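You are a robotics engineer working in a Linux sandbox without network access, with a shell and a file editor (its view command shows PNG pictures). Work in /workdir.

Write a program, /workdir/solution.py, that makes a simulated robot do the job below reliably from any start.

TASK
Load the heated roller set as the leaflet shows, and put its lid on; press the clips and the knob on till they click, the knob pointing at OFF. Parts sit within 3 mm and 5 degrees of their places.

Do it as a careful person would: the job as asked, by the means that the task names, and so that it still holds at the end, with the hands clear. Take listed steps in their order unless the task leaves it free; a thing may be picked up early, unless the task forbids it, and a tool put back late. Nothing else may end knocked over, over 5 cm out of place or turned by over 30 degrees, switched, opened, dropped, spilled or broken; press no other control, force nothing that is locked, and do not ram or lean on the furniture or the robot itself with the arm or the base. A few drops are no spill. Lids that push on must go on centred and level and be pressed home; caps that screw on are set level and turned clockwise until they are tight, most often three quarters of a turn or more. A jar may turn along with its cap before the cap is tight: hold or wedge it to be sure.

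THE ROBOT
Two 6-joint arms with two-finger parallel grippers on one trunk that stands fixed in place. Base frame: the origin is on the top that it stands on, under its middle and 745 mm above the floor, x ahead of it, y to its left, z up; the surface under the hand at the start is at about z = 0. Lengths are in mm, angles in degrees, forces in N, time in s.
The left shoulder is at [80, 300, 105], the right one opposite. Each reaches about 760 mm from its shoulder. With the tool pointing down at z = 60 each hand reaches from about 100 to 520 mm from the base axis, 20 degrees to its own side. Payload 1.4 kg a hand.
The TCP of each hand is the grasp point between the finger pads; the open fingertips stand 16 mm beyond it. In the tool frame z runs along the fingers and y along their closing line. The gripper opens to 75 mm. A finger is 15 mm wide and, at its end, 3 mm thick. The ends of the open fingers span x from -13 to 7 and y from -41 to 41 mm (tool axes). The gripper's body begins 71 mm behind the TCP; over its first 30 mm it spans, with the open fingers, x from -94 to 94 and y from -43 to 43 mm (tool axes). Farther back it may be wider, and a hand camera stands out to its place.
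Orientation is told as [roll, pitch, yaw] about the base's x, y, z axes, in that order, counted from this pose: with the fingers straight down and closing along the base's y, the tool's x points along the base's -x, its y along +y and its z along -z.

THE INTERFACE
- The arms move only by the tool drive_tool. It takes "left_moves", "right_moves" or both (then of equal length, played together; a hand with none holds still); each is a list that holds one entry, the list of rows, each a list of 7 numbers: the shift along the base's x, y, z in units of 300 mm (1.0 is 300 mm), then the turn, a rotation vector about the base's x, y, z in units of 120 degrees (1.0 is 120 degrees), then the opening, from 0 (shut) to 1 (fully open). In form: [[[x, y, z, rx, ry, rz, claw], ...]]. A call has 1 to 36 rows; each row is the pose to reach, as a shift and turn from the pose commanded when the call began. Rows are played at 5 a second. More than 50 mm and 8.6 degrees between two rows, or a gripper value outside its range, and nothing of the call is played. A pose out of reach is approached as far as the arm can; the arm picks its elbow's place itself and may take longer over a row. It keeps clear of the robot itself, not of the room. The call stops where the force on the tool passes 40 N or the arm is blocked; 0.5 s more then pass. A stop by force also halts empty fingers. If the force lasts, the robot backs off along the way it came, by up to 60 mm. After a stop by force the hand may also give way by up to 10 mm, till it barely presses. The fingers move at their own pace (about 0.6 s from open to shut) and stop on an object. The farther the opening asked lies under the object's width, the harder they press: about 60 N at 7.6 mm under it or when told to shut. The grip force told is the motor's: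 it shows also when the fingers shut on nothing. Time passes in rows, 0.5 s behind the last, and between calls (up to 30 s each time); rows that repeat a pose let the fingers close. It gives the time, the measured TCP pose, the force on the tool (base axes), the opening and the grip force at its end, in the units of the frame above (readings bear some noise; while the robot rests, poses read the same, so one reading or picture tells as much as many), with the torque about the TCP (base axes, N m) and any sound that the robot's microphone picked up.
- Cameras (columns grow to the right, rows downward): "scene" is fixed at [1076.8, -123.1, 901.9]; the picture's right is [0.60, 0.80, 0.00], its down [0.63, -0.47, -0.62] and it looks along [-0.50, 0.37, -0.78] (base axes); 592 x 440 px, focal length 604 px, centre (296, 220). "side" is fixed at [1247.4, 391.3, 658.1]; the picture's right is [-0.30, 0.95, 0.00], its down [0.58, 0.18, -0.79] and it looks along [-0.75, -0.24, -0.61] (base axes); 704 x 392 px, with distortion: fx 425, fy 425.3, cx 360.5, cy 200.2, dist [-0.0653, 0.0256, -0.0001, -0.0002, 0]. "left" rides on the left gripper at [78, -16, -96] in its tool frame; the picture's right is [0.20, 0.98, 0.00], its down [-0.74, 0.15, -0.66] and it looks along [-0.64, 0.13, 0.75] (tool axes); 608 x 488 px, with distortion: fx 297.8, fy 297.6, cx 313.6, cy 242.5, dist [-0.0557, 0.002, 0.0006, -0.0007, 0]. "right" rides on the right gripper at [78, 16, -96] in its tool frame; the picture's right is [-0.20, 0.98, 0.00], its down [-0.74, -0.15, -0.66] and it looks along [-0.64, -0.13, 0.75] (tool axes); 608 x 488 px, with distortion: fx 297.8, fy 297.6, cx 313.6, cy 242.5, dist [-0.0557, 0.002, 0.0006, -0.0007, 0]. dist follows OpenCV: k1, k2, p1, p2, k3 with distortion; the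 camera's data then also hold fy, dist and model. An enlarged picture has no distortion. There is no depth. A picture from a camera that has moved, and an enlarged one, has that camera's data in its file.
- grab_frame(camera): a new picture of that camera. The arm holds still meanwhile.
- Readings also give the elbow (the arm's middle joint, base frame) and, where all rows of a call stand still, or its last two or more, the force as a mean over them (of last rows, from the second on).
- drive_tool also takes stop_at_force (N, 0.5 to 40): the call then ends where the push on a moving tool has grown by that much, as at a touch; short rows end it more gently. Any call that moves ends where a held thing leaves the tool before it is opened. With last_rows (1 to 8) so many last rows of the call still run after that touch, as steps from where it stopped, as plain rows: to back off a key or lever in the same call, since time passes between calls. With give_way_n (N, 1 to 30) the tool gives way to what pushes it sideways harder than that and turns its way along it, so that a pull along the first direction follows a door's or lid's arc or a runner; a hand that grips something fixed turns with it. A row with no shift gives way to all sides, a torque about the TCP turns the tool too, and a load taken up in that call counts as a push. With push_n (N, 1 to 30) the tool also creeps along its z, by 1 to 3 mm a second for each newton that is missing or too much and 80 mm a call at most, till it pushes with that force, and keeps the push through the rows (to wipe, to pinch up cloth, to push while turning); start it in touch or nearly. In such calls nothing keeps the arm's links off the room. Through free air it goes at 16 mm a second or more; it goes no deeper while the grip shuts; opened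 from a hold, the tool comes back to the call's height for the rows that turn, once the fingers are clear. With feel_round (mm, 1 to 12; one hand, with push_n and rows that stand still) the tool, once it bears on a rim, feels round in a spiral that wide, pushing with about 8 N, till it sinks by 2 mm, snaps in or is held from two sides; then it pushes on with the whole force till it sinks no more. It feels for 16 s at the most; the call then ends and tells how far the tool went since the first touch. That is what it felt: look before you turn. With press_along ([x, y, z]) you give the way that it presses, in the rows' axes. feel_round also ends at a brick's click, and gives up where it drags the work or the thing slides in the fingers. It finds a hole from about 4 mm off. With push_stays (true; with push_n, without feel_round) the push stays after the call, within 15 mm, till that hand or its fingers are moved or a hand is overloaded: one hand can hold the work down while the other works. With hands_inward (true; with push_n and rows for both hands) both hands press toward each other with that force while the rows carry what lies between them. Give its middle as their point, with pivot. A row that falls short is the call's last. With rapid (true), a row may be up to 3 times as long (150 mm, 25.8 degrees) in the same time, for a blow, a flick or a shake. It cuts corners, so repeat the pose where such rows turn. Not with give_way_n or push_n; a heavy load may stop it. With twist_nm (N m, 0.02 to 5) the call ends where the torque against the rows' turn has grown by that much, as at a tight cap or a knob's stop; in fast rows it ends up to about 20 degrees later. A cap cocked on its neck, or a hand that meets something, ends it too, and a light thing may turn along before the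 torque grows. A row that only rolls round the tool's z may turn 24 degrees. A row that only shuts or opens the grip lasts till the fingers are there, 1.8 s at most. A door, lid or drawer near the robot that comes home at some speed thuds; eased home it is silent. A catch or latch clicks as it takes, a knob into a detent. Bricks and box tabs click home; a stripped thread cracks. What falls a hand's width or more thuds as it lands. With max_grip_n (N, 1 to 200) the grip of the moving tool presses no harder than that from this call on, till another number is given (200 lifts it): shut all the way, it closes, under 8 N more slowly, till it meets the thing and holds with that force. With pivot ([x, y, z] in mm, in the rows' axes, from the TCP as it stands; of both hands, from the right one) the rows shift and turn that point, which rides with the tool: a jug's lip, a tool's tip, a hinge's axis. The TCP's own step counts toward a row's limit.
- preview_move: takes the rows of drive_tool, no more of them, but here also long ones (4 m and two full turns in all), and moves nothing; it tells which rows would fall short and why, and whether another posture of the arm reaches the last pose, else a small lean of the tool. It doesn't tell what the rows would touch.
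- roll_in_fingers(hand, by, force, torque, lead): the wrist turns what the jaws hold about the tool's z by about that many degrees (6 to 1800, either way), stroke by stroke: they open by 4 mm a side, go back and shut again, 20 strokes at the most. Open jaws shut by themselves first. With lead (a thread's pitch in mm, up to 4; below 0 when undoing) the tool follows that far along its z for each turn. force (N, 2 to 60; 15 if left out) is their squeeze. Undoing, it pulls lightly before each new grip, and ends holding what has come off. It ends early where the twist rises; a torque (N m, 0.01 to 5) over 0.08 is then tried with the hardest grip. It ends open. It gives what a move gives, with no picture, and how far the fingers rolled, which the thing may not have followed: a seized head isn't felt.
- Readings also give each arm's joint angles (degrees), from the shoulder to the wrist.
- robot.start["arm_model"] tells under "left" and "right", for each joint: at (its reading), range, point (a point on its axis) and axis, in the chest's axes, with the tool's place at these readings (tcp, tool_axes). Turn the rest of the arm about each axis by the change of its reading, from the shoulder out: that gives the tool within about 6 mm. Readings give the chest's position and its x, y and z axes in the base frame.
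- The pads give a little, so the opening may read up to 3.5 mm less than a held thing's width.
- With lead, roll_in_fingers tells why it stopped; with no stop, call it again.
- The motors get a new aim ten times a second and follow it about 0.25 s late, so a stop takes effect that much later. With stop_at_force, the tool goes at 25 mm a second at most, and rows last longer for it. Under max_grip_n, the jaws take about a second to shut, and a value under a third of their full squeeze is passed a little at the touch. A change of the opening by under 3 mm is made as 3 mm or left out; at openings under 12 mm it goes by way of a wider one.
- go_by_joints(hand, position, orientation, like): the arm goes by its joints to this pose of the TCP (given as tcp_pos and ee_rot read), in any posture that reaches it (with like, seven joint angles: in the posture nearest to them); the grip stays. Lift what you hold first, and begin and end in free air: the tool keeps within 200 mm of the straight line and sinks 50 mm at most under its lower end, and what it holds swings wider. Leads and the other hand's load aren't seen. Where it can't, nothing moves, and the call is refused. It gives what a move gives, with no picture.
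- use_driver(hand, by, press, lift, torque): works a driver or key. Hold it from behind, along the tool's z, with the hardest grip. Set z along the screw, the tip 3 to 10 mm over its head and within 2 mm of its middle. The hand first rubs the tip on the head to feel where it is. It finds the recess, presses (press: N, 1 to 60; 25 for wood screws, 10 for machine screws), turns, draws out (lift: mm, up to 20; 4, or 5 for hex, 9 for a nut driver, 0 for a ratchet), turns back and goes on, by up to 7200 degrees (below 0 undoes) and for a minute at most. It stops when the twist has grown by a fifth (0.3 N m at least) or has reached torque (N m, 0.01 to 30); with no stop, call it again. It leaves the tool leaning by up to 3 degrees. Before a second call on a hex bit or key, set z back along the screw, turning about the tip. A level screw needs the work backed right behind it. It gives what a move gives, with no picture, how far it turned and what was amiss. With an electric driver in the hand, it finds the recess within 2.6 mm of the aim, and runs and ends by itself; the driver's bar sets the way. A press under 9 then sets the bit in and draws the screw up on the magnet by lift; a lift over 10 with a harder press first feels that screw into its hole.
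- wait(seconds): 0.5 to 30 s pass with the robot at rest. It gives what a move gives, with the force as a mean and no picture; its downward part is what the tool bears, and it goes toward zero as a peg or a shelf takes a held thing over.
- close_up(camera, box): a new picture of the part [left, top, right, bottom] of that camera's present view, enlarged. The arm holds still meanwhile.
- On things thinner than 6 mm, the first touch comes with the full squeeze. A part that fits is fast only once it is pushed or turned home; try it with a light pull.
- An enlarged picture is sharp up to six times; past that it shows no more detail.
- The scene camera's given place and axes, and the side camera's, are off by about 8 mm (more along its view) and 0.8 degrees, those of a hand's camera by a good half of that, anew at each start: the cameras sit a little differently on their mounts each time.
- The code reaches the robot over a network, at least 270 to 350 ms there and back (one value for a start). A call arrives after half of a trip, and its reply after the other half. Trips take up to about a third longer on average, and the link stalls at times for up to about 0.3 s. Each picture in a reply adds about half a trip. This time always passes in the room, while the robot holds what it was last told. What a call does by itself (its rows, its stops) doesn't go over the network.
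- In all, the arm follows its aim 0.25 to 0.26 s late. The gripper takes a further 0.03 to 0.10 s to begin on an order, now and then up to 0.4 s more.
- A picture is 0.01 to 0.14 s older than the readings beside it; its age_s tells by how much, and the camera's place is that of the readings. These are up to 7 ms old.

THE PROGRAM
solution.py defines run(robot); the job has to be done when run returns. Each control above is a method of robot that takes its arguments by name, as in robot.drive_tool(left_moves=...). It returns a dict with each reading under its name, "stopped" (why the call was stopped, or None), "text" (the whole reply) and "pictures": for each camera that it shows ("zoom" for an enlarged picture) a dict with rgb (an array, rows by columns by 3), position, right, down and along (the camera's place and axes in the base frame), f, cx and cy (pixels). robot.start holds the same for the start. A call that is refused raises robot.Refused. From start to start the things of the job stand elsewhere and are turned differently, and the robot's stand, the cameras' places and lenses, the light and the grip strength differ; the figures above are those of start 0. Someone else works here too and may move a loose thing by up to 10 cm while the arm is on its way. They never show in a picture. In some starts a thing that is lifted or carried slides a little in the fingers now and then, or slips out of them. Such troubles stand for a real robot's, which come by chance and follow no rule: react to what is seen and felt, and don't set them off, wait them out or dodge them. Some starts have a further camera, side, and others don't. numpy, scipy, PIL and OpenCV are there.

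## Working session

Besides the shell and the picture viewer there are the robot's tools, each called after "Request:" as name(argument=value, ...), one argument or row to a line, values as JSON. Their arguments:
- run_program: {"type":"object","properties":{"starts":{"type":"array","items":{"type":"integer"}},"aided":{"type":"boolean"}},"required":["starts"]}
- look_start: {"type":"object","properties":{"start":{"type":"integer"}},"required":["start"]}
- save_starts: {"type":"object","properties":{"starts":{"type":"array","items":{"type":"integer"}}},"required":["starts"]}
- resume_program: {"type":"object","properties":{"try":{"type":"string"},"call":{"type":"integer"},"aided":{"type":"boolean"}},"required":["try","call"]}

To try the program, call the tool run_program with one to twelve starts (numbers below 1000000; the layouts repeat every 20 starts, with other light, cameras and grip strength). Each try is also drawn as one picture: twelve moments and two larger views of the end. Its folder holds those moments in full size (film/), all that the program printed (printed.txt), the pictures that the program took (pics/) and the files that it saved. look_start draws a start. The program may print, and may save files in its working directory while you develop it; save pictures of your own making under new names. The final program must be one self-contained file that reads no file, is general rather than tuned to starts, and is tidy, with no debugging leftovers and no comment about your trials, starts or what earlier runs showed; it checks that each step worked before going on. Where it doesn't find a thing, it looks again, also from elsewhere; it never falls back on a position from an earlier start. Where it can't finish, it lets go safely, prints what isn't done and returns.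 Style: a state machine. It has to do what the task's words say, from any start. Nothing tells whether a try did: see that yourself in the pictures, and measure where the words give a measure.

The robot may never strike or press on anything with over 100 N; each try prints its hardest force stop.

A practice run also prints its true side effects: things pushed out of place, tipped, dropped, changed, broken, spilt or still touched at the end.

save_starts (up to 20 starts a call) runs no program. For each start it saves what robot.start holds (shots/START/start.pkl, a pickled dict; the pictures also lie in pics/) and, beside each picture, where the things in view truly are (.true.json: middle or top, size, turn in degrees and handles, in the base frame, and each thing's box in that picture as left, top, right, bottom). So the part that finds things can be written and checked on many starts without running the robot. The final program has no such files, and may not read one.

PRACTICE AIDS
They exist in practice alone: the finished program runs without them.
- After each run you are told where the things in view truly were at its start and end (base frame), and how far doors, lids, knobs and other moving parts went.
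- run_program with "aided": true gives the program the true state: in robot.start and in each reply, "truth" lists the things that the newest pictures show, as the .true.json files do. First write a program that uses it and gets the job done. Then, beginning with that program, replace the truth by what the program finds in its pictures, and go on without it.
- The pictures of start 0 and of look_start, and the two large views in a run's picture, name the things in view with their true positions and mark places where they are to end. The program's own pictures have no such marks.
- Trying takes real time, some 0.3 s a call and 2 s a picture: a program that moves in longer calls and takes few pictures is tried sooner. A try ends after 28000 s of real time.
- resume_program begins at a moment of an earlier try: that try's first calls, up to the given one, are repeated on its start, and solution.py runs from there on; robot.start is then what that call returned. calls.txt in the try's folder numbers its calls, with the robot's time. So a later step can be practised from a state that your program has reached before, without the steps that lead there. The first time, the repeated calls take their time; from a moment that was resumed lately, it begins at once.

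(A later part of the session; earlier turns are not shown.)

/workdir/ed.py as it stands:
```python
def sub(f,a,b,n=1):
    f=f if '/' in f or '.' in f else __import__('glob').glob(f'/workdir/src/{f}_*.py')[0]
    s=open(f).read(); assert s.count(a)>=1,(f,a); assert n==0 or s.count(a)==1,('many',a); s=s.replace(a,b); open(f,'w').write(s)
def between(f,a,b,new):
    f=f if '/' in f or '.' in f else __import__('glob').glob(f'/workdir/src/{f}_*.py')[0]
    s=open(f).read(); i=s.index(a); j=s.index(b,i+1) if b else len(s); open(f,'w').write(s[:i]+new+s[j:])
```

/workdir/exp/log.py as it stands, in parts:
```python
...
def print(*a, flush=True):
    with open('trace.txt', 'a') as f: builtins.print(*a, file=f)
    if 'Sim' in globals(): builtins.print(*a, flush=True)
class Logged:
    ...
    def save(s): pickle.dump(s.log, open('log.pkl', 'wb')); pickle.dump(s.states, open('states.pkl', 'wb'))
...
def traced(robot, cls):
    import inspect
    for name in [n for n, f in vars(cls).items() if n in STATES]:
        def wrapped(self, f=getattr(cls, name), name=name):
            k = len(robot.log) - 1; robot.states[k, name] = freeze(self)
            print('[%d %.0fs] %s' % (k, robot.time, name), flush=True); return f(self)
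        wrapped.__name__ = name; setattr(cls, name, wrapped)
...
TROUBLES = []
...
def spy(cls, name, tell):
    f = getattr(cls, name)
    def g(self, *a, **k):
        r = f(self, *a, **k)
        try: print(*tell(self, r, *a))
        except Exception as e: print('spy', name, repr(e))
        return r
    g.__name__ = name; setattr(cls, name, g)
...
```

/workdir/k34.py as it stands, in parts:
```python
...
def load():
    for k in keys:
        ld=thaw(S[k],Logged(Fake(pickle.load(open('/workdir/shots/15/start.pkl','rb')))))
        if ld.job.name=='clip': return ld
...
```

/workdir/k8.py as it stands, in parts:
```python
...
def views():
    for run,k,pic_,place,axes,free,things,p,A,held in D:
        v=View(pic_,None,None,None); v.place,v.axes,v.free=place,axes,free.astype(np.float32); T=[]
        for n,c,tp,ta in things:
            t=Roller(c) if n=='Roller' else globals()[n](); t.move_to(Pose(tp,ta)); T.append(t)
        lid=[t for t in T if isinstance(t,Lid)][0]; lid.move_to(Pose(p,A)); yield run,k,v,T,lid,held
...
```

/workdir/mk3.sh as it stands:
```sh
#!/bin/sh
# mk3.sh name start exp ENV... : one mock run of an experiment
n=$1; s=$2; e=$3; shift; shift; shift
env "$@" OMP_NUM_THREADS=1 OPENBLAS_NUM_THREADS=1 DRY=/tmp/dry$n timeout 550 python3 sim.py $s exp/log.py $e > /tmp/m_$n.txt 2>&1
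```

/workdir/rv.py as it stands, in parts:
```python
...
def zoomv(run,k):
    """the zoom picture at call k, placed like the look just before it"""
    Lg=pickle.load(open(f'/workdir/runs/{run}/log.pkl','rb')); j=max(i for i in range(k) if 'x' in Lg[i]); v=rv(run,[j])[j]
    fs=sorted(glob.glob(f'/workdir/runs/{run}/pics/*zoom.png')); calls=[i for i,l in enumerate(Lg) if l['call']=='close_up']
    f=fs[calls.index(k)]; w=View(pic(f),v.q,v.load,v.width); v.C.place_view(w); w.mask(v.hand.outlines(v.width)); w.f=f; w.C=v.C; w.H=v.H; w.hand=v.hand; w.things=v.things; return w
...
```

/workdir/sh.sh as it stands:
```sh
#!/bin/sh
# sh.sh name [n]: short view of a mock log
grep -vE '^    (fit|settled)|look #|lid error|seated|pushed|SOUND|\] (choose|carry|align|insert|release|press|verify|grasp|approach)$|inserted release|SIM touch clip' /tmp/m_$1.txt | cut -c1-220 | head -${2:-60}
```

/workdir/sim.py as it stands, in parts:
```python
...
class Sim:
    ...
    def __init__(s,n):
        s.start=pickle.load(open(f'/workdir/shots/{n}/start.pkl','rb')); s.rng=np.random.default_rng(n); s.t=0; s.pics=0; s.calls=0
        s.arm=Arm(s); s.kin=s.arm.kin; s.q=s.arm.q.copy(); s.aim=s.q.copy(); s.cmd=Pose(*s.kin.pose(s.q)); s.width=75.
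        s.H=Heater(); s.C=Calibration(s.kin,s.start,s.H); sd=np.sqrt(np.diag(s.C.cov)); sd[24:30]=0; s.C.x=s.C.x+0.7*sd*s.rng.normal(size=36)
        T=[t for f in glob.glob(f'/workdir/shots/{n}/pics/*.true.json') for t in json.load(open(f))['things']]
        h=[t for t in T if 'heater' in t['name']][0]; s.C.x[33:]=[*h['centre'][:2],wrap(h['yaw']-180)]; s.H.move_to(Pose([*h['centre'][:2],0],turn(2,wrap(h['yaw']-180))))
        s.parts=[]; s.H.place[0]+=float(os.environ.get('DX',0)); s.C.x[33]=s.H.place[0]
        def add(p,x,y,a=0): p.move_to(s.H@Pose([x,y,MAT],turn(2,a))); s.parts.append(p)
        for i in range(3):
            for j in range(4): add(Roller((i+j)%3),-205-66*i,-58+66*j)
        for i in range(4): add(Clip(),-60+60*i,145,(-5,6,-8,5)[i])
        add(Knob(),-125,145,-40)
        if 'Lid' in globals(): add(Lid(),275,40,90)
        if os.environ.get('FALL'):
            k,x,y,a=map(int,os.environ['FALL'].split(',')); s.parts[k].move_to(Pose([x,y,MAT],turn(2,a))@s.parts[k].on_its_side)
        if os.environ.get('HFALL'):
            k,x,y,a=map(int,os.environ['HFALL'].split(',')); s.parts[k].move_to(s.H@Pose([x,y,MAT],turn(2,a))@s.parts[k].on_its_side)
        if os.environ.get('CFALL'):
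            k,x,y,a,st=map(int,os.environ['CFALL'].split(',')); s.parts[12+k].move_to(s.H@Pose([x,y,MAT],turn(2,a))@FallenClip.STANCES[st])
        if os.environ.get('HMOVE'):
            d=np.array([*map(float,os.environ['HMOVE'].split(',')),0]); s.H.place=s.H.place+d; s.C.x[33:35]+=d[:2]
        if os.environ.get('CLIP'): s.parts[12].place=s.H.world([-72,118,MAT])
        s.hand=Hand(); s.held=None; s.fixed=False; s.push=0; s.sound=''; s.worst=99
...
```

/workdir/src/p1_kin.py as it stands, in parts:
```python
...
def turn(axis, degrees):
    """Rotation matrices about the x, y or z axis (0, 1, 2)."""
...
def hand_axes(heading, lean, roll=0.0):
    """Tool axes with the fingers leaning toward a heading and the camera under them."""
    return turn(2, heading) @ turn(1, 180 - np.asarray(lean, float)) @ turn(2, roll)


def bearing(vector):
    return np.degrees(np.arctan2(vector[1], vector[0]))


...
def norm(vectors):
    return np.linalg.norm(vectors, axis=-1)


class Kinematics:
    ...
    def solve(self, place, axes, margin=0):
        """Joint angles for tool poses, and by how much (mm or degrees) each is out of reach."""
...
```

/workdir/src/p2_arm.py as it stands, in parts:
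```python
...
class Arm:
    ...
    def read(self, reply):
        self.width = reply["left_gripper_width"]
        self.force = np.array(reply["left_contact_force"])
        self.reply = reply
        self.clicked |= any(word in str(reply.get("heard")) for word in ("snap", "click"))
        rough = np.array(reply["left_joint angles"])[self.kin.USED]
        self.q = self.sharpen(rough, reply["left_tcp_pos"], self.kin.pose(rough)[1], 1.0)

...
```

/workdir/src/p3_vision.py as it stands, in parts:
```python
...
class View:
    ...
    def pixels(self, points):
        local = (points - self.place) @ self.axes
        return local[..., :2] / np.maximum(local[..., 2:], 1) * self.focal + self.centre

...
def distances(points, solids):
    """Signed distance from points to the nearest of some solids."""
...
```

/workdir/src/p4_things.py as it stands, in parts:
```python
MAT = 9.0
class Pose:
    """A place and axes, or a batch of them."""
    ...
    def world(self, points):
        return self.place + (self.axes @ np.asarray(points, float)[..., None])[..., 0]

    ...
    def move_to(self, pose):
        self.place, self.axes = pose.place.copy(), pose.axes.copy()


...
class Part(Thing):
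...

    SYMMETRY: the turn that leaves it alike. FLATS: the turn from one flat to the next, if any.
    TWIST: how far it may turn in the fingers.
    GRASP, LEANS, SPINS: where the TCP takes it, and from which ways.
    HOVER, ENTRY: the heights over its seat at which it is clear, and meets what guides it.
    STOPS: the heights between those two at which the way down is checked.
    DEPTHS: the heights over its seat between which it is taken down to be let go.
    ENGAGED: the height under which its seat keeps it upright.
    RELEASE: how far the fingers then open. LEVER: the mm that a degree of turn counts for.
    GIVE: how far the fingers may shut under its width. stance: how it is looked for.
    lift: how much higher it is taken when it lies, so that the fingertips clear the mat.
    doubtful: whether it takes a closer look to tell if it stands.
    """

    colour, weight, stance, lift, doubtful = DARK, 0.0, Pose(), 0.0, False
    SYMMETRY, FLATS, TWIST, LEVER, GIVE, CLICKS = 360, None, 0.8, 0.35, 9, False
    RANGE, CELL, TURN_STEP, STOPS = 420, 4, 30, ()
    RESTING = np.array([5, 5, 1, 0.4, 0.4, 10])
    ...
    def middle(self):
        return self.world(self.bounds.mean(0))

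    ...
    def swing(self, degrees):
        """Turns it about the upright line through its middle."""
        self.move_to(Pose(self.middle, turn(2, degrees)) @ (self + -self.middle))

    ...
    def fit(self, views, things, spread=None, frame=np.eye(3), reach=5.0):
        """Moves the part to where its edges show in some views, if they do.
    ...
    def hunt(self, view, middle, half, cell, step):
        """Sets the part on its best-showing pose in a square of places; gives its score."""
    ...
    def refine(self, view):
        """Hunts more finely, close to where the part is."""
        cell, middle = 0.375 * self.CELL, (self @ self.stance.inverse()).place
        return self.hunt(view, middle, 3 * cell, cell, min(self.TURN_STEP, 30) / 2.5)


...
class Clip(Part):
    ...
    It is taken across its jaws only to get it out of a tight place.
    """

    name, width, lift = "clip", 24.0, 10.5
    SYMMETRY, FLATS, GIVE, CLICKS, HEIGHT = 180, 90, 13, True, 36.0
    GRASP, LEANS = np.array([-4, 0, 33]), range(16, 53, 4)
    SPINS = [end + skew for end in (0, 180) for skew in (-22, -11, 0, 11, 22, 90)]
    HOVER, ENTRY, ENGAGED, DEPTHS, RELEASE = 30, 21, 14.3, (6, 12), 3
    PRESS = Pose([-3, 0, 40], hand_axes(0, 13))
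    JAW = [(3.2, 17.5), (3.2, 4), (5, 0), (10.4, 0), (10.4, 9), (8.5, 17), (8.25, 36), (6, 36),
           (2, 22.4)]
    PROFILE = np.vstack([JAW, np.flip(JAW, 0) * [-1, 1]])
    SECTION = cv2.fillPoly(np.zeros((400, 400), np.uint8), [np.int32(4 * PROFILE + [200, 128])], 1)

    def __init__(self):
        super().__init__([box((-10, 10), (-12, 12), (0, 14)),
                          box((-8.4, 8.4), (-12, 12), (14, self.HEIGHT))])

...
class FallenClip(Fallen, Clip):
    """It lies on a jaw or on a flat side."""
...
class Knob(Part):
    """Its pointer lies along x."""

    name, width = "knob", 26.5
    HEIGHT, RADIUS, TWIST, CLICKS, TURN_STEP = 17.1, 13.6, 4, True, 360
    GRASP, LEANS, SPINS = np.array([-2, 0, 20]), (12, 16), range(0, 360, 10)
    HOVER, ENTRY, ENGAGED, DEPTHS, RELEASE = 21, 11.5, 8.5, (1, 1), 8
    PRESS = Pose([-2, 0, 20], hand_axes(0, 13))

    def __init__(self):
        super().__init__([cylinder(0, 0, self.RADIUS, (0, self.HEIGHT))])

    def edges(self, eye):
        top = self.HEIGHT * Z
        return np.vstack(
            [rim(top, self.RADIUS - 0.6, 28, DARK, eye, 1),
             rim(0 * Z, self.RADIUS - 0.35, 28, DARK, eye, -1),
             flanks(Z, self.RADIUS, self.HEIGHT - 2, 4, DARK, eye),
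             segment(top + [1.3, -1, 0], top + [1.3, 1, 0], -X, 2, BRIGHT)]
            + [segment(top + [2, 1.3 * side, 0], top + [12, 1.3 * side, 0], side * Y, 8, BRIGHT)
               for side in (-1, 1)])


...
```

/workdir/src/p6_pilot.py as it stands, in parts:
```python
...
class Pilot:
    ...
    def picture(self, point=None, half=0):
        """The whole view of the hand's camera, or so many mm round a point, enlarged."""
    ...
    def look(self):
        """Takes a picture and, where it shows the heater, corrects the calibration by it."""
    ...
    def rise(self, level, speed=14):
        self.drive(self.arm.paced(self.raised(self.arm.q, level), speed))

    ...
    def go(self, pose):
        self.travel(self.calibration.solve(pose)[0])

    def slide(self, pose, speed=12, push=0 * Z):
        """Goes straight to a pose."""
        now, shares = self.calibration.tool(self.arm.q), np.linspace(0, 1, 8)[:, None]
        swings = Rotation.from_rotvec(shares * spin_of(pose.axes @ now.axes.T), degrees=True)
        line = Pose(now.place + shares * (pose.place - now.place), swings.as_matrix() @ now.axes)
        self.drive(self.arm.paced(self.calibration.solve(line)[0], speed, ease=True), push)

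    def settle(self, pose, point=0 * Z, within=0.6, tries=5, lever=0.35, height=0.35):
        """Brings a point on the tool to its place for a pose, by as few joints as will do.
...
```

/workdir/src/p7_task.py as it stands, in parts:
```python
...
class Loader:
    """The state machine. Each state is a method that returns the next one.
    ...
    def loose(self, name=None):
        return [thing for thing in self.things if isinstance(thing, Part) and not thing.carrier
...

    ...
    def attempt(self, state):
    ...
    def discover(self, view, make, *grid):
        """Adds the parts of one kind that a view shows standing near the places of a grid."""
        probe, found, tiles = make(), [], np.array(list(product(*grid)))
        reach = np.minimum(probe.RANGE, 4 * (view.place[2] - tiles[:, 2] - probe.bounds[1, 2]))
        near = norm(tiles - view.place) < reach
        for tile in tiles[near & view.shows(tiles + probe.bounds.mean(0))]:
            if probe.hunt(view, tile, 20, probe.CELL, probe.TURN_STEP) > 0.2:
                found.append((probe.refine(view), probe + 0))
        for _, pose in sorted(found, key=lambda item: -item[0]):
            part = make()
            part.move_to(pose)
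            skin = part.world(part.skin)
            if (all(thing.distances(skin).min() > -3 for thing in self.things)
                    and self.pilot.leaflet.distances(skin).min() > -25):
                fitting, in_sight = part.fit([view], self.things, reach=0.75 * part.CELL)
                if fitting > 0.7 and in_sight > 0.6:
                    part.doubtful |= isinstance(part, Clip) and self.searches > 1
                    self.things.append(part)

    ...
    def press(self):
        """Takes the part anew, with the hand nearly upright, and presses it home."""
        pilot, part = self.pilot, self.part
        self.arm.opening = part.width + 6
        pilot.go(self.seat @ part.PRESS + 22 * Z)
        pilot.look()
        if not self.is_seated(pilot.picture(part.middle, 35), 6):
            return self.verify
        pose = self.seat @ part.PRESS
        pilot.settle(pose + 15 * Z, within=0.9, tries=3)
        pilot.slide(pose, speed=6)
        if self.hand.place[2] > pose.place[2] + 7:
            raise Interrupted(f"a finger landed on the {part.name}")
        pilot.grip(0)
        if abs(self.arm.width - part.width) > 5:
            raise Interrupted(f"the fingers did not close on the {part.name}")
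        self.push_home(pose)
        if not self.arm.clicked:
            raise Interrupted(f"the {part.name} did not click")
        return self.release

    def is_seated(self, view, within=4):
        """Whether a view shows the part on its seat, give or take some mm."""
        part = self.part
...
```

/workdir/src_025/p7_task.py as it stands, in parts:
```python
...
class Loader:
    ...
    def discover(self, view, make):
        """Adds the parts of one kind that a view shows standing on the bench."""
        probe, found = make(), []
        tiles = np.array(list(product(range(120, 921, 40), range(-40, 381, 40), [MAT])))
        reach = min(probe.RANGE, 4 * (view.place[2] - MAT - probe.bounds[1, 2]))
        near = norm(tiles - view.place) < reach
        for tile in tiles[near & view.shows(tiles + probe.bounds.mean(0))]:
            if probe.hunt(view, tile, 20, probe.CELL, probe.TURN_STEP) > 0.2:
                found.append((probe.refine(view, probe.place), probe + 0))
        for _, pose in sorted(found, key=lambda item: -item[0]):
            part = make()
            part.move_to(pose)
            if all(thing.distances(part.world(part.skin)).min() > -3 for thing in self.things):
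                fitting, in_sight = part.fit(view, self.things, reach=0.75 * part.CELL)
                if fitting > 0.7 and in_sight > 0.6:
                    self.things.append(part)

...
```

```bash
cd /workdir; python3 - <<'EOF'
from ed import *
sub('p7','''            skin = part.world(part.skin)
            if (all(thing.distances(skin).min() > -3 for thing in self.things)
                    and self.pilot.leaflet.distances(skin).min() > -25):
''','''            if all(thing.distances(part.world(part.skin)).min() > -3
                   for thing in self.things + [self.pilot.leaflet]):
''')
sub('p4','''    PRESS = Pose([-3, 0, 40], hand_axes(0, 13))
''','''    PRESS = np.array([-3, 0, 40])
''')
sub('p4','''    PRESS = Pose([-2, 0, 20], hand_axes(0, 13))
''','''    PRESS = GRASP
''')
sub('p7','''        """Takes the part anew, with the hand nearly upright, and presses it home."""
        pilot, part = self.pilot, self.part
        self.arm.opening = part.width + 6
        pilot.go(self.seat @ part.PRESS + 22 * Z)
        pilot.look()
        if not self.is_seated(pilot.picture(part.middle, 35), 6):
            return self.verify
        pose = self.seat @ part.PRESS
''','''        """Takes the part anew, with the hand as upright as its reach allows, and presses it home."""
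        pilot, part = self.pilot, self.part
        grips = Pose([part.PRESS] * 4, hand_axes(0, np.array([13, 16, 19, 22])))
        elbows = pilot.calibration.solve(self.seat @ grips + 22 * Z)[0][:, 2]
        grip = grips[np.minimum(elbows, 34).argmax()]
        self.arm.opening = part.width + 6
        pilot.go(self.seat @ grip + 22 * Z)
        pilot.look()
        if not self.is_seated(pilot.picture(part.middle, 35), 6):
            return self.verify
        pose = self.seat @ grip
''')
sub('p7','''"""Takes the part anew, with the hand as upright as its reach allows, and presses it home."""''','''"""Takes the part anew, with the hand as upright as reach allows, and presses it home."""''')
sub('p4','''    RELEASE: how far the fingers then open. LEVER: the mm that a degree of turn counts for.
''','''    RELEASE: how far the fingers then open. PRESS: where the TCP takes it to press it home.
    LEVER: the mm that a degree of turn counts for.
''')
s=open('sim.py').read()
s=s.replace("""        if os.environ.get('CLIP'):""","""        if os.environ.get('PMOVE'):
            k,x,y=map(int,os.environ['PMOVE'].split(',')); s.parts[k].place=s.parts[k].place+[x,y,0]
        if os.environ.get('CLIP'):""")
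open('sim.py','w').write(s)
EOF
grep -n "def hand_axes" -A8 src/p1_kin.py
cat > k40.py <<'EOF'
"""replay the examine decisions"""
from rv import *
import re
for n in map(int,sys.argv[2:]):
    run=f'{sys.argv[1]}_start{n}'; L=pickle.load(open(f'runs/{run}/log.pkl','rb')); T=open(f'runs/{run}/trace.txt').read()
    for m in re.finditer(r'\] examine\n  look #(\d+).*\n  look #(\d+).*\n(?:    .*\n)*(.*)',T):
        a,b=int(m.group(1)),int(m.group(2)); views=[zoomv(run,a+1),zoomv(run,b+1)]
        v=views[1]; ax=v.axes[:,2]; spot=v.place+ax*(21-v.place[2])/ax[2]
        cl=[t for t in v.things if isinstance(t,Clip) and t.carrier is None]; part=min(cl,key=lambda t:norm(v.pixels(t.middle[None])[0]-v.size/2))
        others=[t for t in v.things if t is not part]; spot=np.r_[part.middle[:2],MAT]; out=[]
        for stance in (Pose(),*FallenClip.STANCES):
            best=[]
            for view in views:
                clip=FallenClip(stance); clip.hunt(view,spot,20,clip.CELL,clip.TURN_STEP); clip.refine(view); two=[]
                for _ in range(2):
                    f,s=np.minimum([clip.fit([each],others) for each in views],1).T; two.append((f@s/(s.sum()+.3),round(bearing(clip.axes[:,2])))); clip.swing(180)
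                best.append(sorted(two)[::-1])
            best=max(best); out.append('%.2f(%d) %.2f'%(*best[0],best[1][0]))
        print(n,a,np.round(part.middle),' | '.join(out),'   was',m.group(3)[:70])
EOF
(timeout 550 python3 k40.py 034 0 1 2 3 > /tmp/k1.txt 2>&1 & timeout 550 python3 k40.py 034 4 5 6 7 11 > /tmp/k2.txt 2>&1; wait); cat /tmp/k1.txt /tmp/k2.txt
```

```text
37:def hand_axes(heading, lean, roll=0.0):
38-    """Tool axes with the fingers leaning toward a heading and the camera under them."""
39-    return turn(2, heading) @ turn(1, 180 - np.asarray(lean, float)) @ turn(2, roll)
40-
41-
42-def bearing(vector):
43-    return np.degrees(np.arctan2(vector[1], vector[0]))
44-
45-
0 57 [662. 270.  25.] 0.85(-118) 0.85 | 0.41(-150) 0.40 | 0.29(93) 0.24    was examined [658.  270.2  27.5] [-0. -0.  1.] z heading -121 truth [([670
0 100 [510. 265.  18.] 0.32(-37) 0.32 | 0.61(-3) 0.51 | 0.33(-167) 0.29    was examine: the clip is not to be made out
0 118 [568. 277.  23.] 0.26(0) 0.26 | 0.72(174) 0.56 | 0.45(173) 0.35    was examined [564.9 273.   18.4] [-1.  -0.  -0.1] z heading 174 truth [([4
0 152 [508. 265.  19.] 0.28(0) 0.28 | 0.84(-3) 0.45 | 0.53(-2) 0.33    was examined [508.3 264.5  20.3] [-1.   0.  -0.1] z heading -3 truth [([43
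0 172 [275. -16.  19.] 0.30(-90) 0.29 | 0.82(180) 0.66 | 0.40(179) 0.30    was examined [276.4 -15.2  18.8] [-1.  -0.  -0.1] z heading -180 truth [([
1 60 [494. 281.  25.] 0.79(-45) 0.78 | 0.29(128) 0.25 | 0.35(-103) 0.30    was examined [492.3 281.   28.1] [ 0. -0.  1.] z heading -44 truth [([705.
1 102 [552. 314.  20.] 0.28(0) 0.27 | 0.50(92) 0.38 | 0.86(96) 0.44    was examined [550.7 312.8  21.9] [ 0.  1. -0.] z heading 96 truth [([705.0
1 108 [700. 284.  18.] 0.33(0) 0.33 | 0.79(5) 0.49 | 0.43(-171) 0.34    was examined [700.6 283.8  20.5] [-1.   0.  -0.1] z heading 6 truth [([705
1 134 [551. 314.  21.] 0.28(0) 0.28 | 0.58(92) 0.41 | 0.87(96) 0.41    was examined [550.8 313.2  21.8] [0. 1. 0.] z heading 96 truth [([705.0, 2
2 56 [498. 294.  25.] 0.82(-75) 0.82 | 0.35(-100) 0.35 | 0.33(85) 0.28    was examined [496.1 294.   28.4] [ 0. -0.  1.] z heading -74 truth [([668.
2 95 [669. 268.  26.] 0.86(-130) 0.86 | 0.38(-150) 0.35 | 0.28(93) 0.24    was examined [666.3 267.8  27.4] [-0. -0.  1.] z heading -135 truth [([668
2 132 [488. 238.  17.] 0.28(0) 0.27 | 0.40(92) 0.33 | 0.72(-94) 0.40    was examined [484.6 237.6  21.7] [-0.  1. -0.] z heading -94 truth [([430.
2 138 [611. 297.  19.] 0.26(0) 0.25 | 0.51(78) 0.38 | 0.86(83) 0.44    was examined [610.3 297.2  21.7] [ 0.  1. -0.] z heading 83 truth [([430.0
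3 63 [487. 265.  25.] 0.74(-100) 0.74 | 0.57(179) 0.48 | 0.42(82) 0.36    was examined [485.7 264.4  28.4] [-0. -0.  1.] z heading -112 truth [([697
3 103 [697. 270.  19.] 0.48(96) 0.44 | 0.84(6) 0.62 | 0.47(-166) 0.40    was examined [696.5 270.1  19. ] [-1.  0. -0.] z heading 6 truth [([697.0,
3 109 [517. 266.  20.] 0.23(0) 0.23 | 0.81(177) 0.64 | 0.57(178) 0.45    was examined [514.7 265.7  19. ] [-1.   0.  -0.1] z heading 177 truth [([6
3 121 [698. 270.  19.] 0.51(135) 0.51 | 0.85(6) 0.62 | 0.42(-167) 0.40    was examined [696.7 270.1  19. ] [-1.   0.  -0.1] z heading 6 truth [([697
4 60 [479. 261.  26.] 0.79(-78) 0.79 | 0.31(84) 0.30 | 0.29(81) 0.26    was examined [477.3 261.   28.5] [ 0. -0.  1.] z heading -79 truth [([671.
4 96 [569. 268.  18.] 0.11(0) 0.11 | 0.61(5) 0.50 | 0.58(3) 0.35    was examined [574.2 266.3  19.9] [-1.  -0.  -0.1] z heading 4 truth [([671
4 102 [661. 242.  21.] 0.35(0) 0.34 | 0.43(98) 0.37 | 0.84(-82) 0.46    was examined [660.8 241.4  21.8] [ 0.  1. -0.] z heading -82 truth [([671.
4 137 [660. 241.  22.] 0.28(0) 0.28 | 0.45(-78) 0.44 | 0.65(-82) 0.53    was examined [666.3 242.2  22.1] [ 0.  1. -0.] z heading -82 truth [([671.
4 157 [662. 242.  21.] 0.28(0) 0.28 | 0.45(101) 0.43 | 0.87(-82) 0.48    was examined [661.4 242.5  21. ] [ 0.  1. -0.] z heading -82 truth [([671.
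4 184 [568. 267.  19.] 0.33(0) 0.33 | 0.87(3) 0.43 | 0.38(9) 0.32    was examined [568.3 267.6  20. ] [-1.   0.  -0.1] z heading 3 truth [([671
5 59 [670. 273.  25.] 0.81(-152) 0.81 | 0.40(153) 0.40 | 0.37(94) 0.34    was examined [667.4 273.   27.4] [-0. -0.  1.] z heading -154 truth [([666
5 103 [492. 304.  19.] 0.30(0) 0.30 | 0.36(-92) 0.35 | 0.81(86) 0.39    was examined [490.1 303.   21.1] [0. 1. 0.] z heading 86 truth [([425.0, 5
5 109 [638. 269.  18.] 0.47(120) 0.40 | 0.80(-6) 0.52 | 0.37(1) 0.37    was examined [636.1 268.5  19.7] [-1.  -0.  -0.1] z heading -6 truth [([42
5 150 [493. 304.  19.] 0.28(0) 0.28 | 0.37(96) 0.36 | 0.81(86) 0.41    was examined [490.5 304.3  21.2] [0. 1. 0.] z heading 86 truth [([425.0, 5
6 61 [510. 287.  26.] 0.73(-65) 0.72 | 0.32(-24) 0.30 | 0.32(65) 0.31    was examined [508.6 286.7  28. ] [ 0. -0.  1.] z heading -70 truth [([641.
6 151 [459. 270.  19.] 0.19(0) 0.19 | 0.84(174) 0.56 | 0.37(169) 0.32    was examined [459.7 270.   19.2] [-1.  -0.  -0.1] z heading 173 truth [([6
6 157 [644. 260.  19.] 0.14(0) 0.14 | 0.82(-177) 0.39 | 0.41(-179) 0.37    was examined [638.9 257.7  19.6] [-1.   0.  -0.1] z heading -177 truth [([
6 177 [294.  16.  19.] 0.26(0) 0.26 | 0.87(-140) 0.50 | 0.37(-147) 0.33    was examined [294.1  15.   19.7] [-1.  -0.  -0.1] z heading -140 truth [([
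7 61 [473. 249.  25.] 0.80(-81) 0.80 | 0.41(-100) 0.40 | 0.45(81) 0.43    was examined [471.7 248.7  28.1] [ 0. -0.  1.] z heading -82 truth [([672.
7 112 [598. 282.  28.] 0.39(0) 0.38 | 0.56(76) 0.42 | 0.63(81) 0.48    was examined [607.6 274.   25.7] [ 0.  1. -0.] z heading 81 truth [([672.0
7 118 [535. 218.  19.] 0.31(0) 0.31 | 0.62(-94) 0.52 | 0.80(-92) 0.47    was examined [534.  216.8  22.5] [ 0.  1. -0.] z heading -92 truth [([672.
7 134 [649. 267.  30.] 0.80(-140) 0.80 | 0.53(-23) 0.52 | 0.51(88) 0.49    was examined [638.2 270.7  27.7] [-0. -0.  1.] z heading -145 truth [([654
7 171 [601. 281.  27.] 0.31(0) 0.31 | 0.69(76) 0.50 | 0.87(81) 0.56    was examined [597.4 275.6  21.4] [ 0.  1. -0.] z heading 81 truth [([433.0
7 185 [600. 281.  27.] 0.33(0) 0.33 | 0.53(77) 0.46 | 0.61(81) 0.50    was examined [598.  275.1  20.4] [ 0.  1. -0.] z heading 81 truth [([433.0
11 198 [685. 291.  26.] 0.63(-115) 0.60 | 0.61(17) 0.58 | 0.49(-73) 0.43    was examined [684.3 290.6  26.3] [-0. -0.  1.] z heading -127 truth [([674
```

```bash
cd /workdir; cat > exp/e31.py <<'EOF'


PLANS = {0: ((0, 0), (2, 180)), 1: ((1, 90),), 2: ((0, -90),), 3: ((1, 135), (3, 180)), 5: ((0, 90), (2, -45)), 6: ((0, 180),),
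         7: ((1, -100),), 9: ((0, 45),), 10: ((3, -90),), 11: ((2, 90),)}
def all_truth(robot, word):
    for d in robot.log[::-1]:
        if 'truth' in d and any(word in t['name'] for t in d['truth']): return [(t['centre'], t['yaw'], t['tilt']) for t in d['truth'] if word in t['name']]
def provoke(self):
    pilot = self.pilot
    clips = sorted(self.loose('clip'), key=lambda c: c.place[0])
    for k, way in self.plan:
        c = clips[k]; d = turn(2, way) @ X; self.arm.opening = 0
        start = Pose(c.place + 47 * Z - 21 * d, hand_axes(0, 8 if k < 2 else 28 if k == 2 else 40)); start.place = start.place + 16 * (-Z - start.axes[:, 2])
        try:
            self.things.remove(c)
            pilot.go(start + 30 * Z); pilot.settle(start + 20 * Z, within=1.5, tries=2); pilot.slide(start); pilot.settle(start, within=2, tries=2, height=1)
            pilot.slide(start + (36 if d[1] > -.5 else 32) * d, speed=14); pilot.rise(120)
        except Interrupted as e: print('provoke', e)
        self.things.append(c)
        if 'Sim' in globals(): sim.parts[12 + k].move_to(Pose(c.place + 30 * d, turn(2, way)) @ FallenClip.STANCES[int(abs(d[1]) > .8)])
    self.arm.opening = 40
    return self.choose
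Loader.provoke = provoke
spy(Loader, 'examine', lambda s, r: ('examined', s.part.middle, s.part.axes[2], 'z heading %.0f' % bearing(s.part.axes[:, 2]), 'truth', all_truth(s.pilot.robot, 'clip')))
spy(Loader, 'search', lambda s, r: ('found', [(type(p).__name__, np.round(p.middle), p.doubtful) for p in s.loose('clip')]))
spy(Loader, 'move_heater', lambda s, r, *a: ('heater', s.heater.place, bearing(s.heater.axes[:, 0]), all_truth(s.pilot.robot, 'heater')))
def run(robot):
    try:
        mark = lambda s: (s['left_tcp_pos'], s['right_tcp_pos'], s['left_joint angles'])
        plan = [p for n, p in PLANS.items() if mark(pickle.load(open('/workdir/shots/%d/start.pkl' % n, 'rb'))) == mark(robot.start)]
        robot = Logged(robot); traced(robot, Loader); loader = Loader(robot)
        state = loader.find_heater
        while state.__name__ != 'choose': state = loader.attempt(state)
        loader.plan = plan[0] if plan else (); TROUBLES.append(str(loader.plan))
        loader.run(loader.provoke if plan else state)
        TROUBLES.append('left %d' % len(loader.jobs))
    except Exception: print(traceback.format_exc()); builtins.print(traceback.format_exc()[-300:])
    finally: robot.save(); builtins.print('t', robot.time, 'troubles', TROUBLES)
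EOF
python3 - <<'EOF'
import pickle
for n in (0,1,2,3,5,6,7,9,10,11):
    a=pickle.load(open(f'/workdir/shots/{n}/start.pkl','rb')); b=pickle.load(open(f'/workdir/runs/034_start{n}/log.pkl','rb'))[0]
    print(n,[a[k]==b[k] for k in ('left_tcp_pos','right_tcp_pos','left_joint angles')])
EOF
(./mk3.sh a 3 exp/e31.py & ./mk3.sh b 10 exp/e31.py; wait); ./sh.sh a 100 | grep -v roller; echo ----; ./sh.sh b 100 | grep -v 'SIM.*roller'
```

```text
0 [True, True, True]
1 [True, True, True]
2 [True, True, True]
3 [True, True, True]
5 [True, True, True]
6 [True, True, True]
7 [True, True, True]
9 [True, True, True]
10 [True, True, True]
11 [True, True, True]
[0 0s] find_heater
[4 7s] calibrate
[18 33s] search
found [('Clip', array([485., 269.,  29.]), False), ('Clip', array([606., 271.,  28.]), False), ('Clip', array([665., 273.,  29.]), False), ('Clip', array([546., 271.,  28.]), False)]
[47 97s] hook
pinch [274.4  40.    9.5] [  4.1  74.2  22.7  17.7  62.3 -11.1] lack 131.7
hook [-39.   92.5   0. ]
[54 118s] hook
pinch [246.4 126.8   9.5] [ 2.  65.1 43.8 -3.2 84.8 -1.3] lack 0.0
[56 123s] set_down
approach: things are not where they were
[270 526s] recover
[272 530s] search
found [('Clip', array([485., 270.,  28.]), False), ('Clip', array([605., 271.,  28.]), False), ('FallenClip', array([524., 294.,  21.]), True), ('FallenClip', array([651., 274.,  18.]), True)]
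   SIM grasp clip [-60. 145.   9.] side -0.4 lean 16 heading -4
   SIM released clip off [ 0.6 -0.2  5.9] tilt 0.7 yaw 0.0 t 587
   SIM grasp clip [-118.   -72.    51.2] side -0.1 lean 13 heading 0
   SIM released clip off [ 0. -0.  0.] tilt 0.0 yaw 0.0 t 604
   SIM grasp clip [ 60. 145.   9.] side -0.1 lean 28 heading -6
   SIM released clip off [ 0.4 -0.2  6.4] tilt 0.5 yaw 0.1 t 636
   SIM grasp clip [-118.   -38.    51.2] side -0.4 lean 13 heading 1
   SIM released clip off [-0. -0.  0.] tilt 0.0 yaw 0.0 t 654
[347 657s] examine
examined [524.5 293.   20.2] [-1.   0.  -0.1] z heading 135 truth None
[353 670s] examine
examined [634.4 274.8  20.6] [-1.  -0.  -0.1] z heading -180 truth None
[359 680s] make_room
   SIM grasp clip [ -8.6 155.3  21.2] side 0.3 lean 10 heading -44
[365 693s] set_down
   SIM released clip off [-166.8    7.8  -34.2] tilt 94.8 yaw -70.8 t 701
[372 708s] examine
examined [253.8 214.9  19.4] [-1.   0.  -0.1] z heading 120 truth None
   SIM grasp clip [-284.8   79.8   20.1] side -0.0 lean 42 heading -60
   SIM released clip off [-0.6 -0.3  5.2] tilt 4.1 yaw -0.0 t 749
   SIM grasp clip [-118.    -4.    51.2] side -0.4 lean 13 heading 1
   SIM released clip off [-0.  0.  0.] tilt 0.0 yaw 0.0 t 767
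[407 770s] make_room
   SIM grasp clip [106.5 147.6  21.7] side -0.3 lean 40 heading 0
[413 783s] set_down
   SIM released clip off [-119.5   75.9  -32.6] tilt 94.8 yaw -44.8 t 791
[420 799s] examine
examined [295.2 279.7  19.5] [-1.   0.  -0.1] z heading 140 truth None
   SIM grasp clip [-237.5  147.9   20.1] side -1.2 lean 42 heading -41
   SIM released clip off [-2.3  0.9  3.2] tilt 4.6 yaw 0.1 t 841
   SIM grasp clip [-118.    30.    51.2] side -0.5 lean 13 heading 1
   SIM released clip off [0. 0. 0.] tilt 0.0 yaw 0.0 t 859
   SIM grasp knob [-125.  145.    9.] side -0.9 lean 16 heading -106
   SIM released knob off [-1.4  1.4  1.1] tilt 0.8 yaw -1.4 t 894
[477 898s] stretch
pinch [246.  127.    9.5] [ 2.  65.2 43.8 -3.3 84.7 -1.3] lack 0.0
pinch [246.5 127.    9.2] [ 2.  65.5 43.3 -3.1 84.8 -1.3] lack 0.0
   SIM grasp lid [247.  126.9   9. ] side -0.2 lean 75 heading -9
[485 915s] set_down
   SIM released lid off [-0.6 -5.7 59.4] tilt 0.2 yaw 89.9 t 931
   SIM grasp lid [ 37.4  -5.7 113.2] side -0.4 lean 52 heading -19
[500 949s] set_down
   SIM released lid off [-178.     2.7  -44.4] tilt 0.1 yaw 78.8 t 967
   SIM grasp lid [-296.   -35.3    9. ] side 0.1 lean 48 heading -110
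   SIM released lid off [-1.5 -0.  -3.2] tilt 0.1 yaw -180.0 t 1013
[529 1017s] check_lid
lid next_job [-1.5  0.1  0.1] [0.  0.1 0.1]
[533 1024s] withdraw
t 1030.5999999999997 troubles ['((1, 135), (3, 180))', 'things are not where they were', 'left 0']
sim time 1031 pics 171 calls 536 cpu 187
----
[0 0s] find_heater
[4 7s] calibrate
[18 33s] search
found [('Clip', array([492., 269.,  29.]), False), ('Clip', array([552., 270.,  28.]), False), ('Clip', array([671., 272.,  28.]), False), ('Clip', array([612., 270.,  28.]), False)]
[43 86s] hook
pinch [274.5  39.9   9.4] [  4.2  73.7  23.1  16.1  61.8 -11.2] lack 132.1
hook [-38.7  92.8   0. ]
   SIM touch heater [554. 125.   0.] -1.8 call 47
[50 107s] hook
pinch [249.8 127.8   9.2] [ 2.  67.8 39.5 -5.2 84.2 -1.2] lack 0.4
[52 112s] set_down
   SIM grasp clip [-60. 145.   9.] side 0.4 lean 16 heading -5
   SIM released clip off [-0.5  0.2  4.5] tilt 1.0 yaw -0.2 t 548
   SIM grasp clip [-118.   -72.    51.2] side -0.6 lean 13 heading 2
   SIM released clip off [ 0. -0.  0.] tilt 0.0 yaw 0.0 t 565
   SIM grasp clip [  0. 145.   9.] side 0.3 lean 16 heading 7
   SIM released clip off [-0.   0.2  5.3] tilt 0.8 yaw 0.1 t 598
   SIM grasp clip [-118.   -38.    51.2] side -0.0 lean 13 heading 1
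   SIM released clip off [-0. -0.  0.] tilt 0.0 yaw 0.0 t 615
   SIM grasp clip [ 60. 145.   9.] side 0.1 lean 32 heading -7
   SIM released clip off [-1.   0.9  4.7] tilt 0.3 yaw -0.1 t 647
   SIM grasp clip [-118.    -4.    51.2] side -0.9 lean 13 heading 2
   SIM released clip off [-0.  0.  0.] tilt 0.0 yaw 0.0 t 665
[365 668s] search
found [('FallenClip', array([691., 244.,  16.]), True)]
[381 697s] examine
examined [670.7 240.7  22.8] [-0.  1. -0.] z heading -90 truth None
[387 705s] make_room
[387 705s] push_heater
heater [547.  102.2   0. ] 0.9682845773259549 None
[399 734s] examine
examined [670.8 240.6  22.7] [-0.  1. -0.] z heading -90 truth None
[405 742s] make_room
   SIM grasp clip [126.7 154.6  22.4] side 0.5 lean 49 heading -9
[412 756s] set_down
   SIM released clip off [-66.2   3.1 -31.1] tilt 89.4 yaw -22.1 t 767
[419 774s] examine
examined [355.6 115.4  21.5] [-0.  1. -0.] z heading -111 truth None
[425 785s] make_room
   SIM grasp clip [-184.2   33.1   21. ] side 2.6 lean 40 heading 58
[431 799s] set_down
   SIM released clip off [-226.2  124.3  -32.9] tilt 89.9 yaw 40.3 t 808
[438 815s] examine
examined [211.4 279.1  22.1] [-0.  1. -0.] z heading -49 truth None
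[444 828s] make_room
   SIM grasp clip [-344.2  196.3   21. ] side 0.4 lean 30 heading 132
[450 842s] set_down
   SIM released clip off [-225.5   67.6  -31.8] tilt 90.4 yaw 129.2 t 851
[457 859s] examine
examined [214.9 247.4  22.3] [ 0.  1. -0.] z heading 40 truth None
   SIM grasp clip [-343.5  139.6   21. ] side 0.5 lean 38 heading -139
[469 882s] set_down
   SIM released clip off [-114.4  -10.9  -43.5] tilt 0.4 yaw 39.5 t 894
   SIM grasp clip [-232.4  -48.9    9. ] side 0.5 lean 16 heading 40
   SIM released clip off [ 0.1 -0.1  6.5] tilt 0.6 yaw -0.1 t 927
   SIM grasp clip [-118.    30.    51.2] side -0.0 lean 13 heading 1
   SIM released clip off [0. 0. 0.] tilt 0.0 yaw 0.0 t 945
   SIM grasp knob [-117.6  167.     9. ] side 0.1 lean 12 heading -117
   SIM released knob off [-0.3  0.6  1.8] tilt 0.7 yaw -1.3 t 980
[527 983s] stretch
pinch [256.9 150.3   9.3] [ 3.3 67.2 40.5 -5.6 90.4  0.1] lack 0.0
pinch [257.5 150.2   9.2] [ 3.3 67.6 39.9 -5.4 90.4  0.2] lack 0.1
   SIM grasp lid [257.7 150.1   9. ] side 0.1 lean 77 heading -3
```

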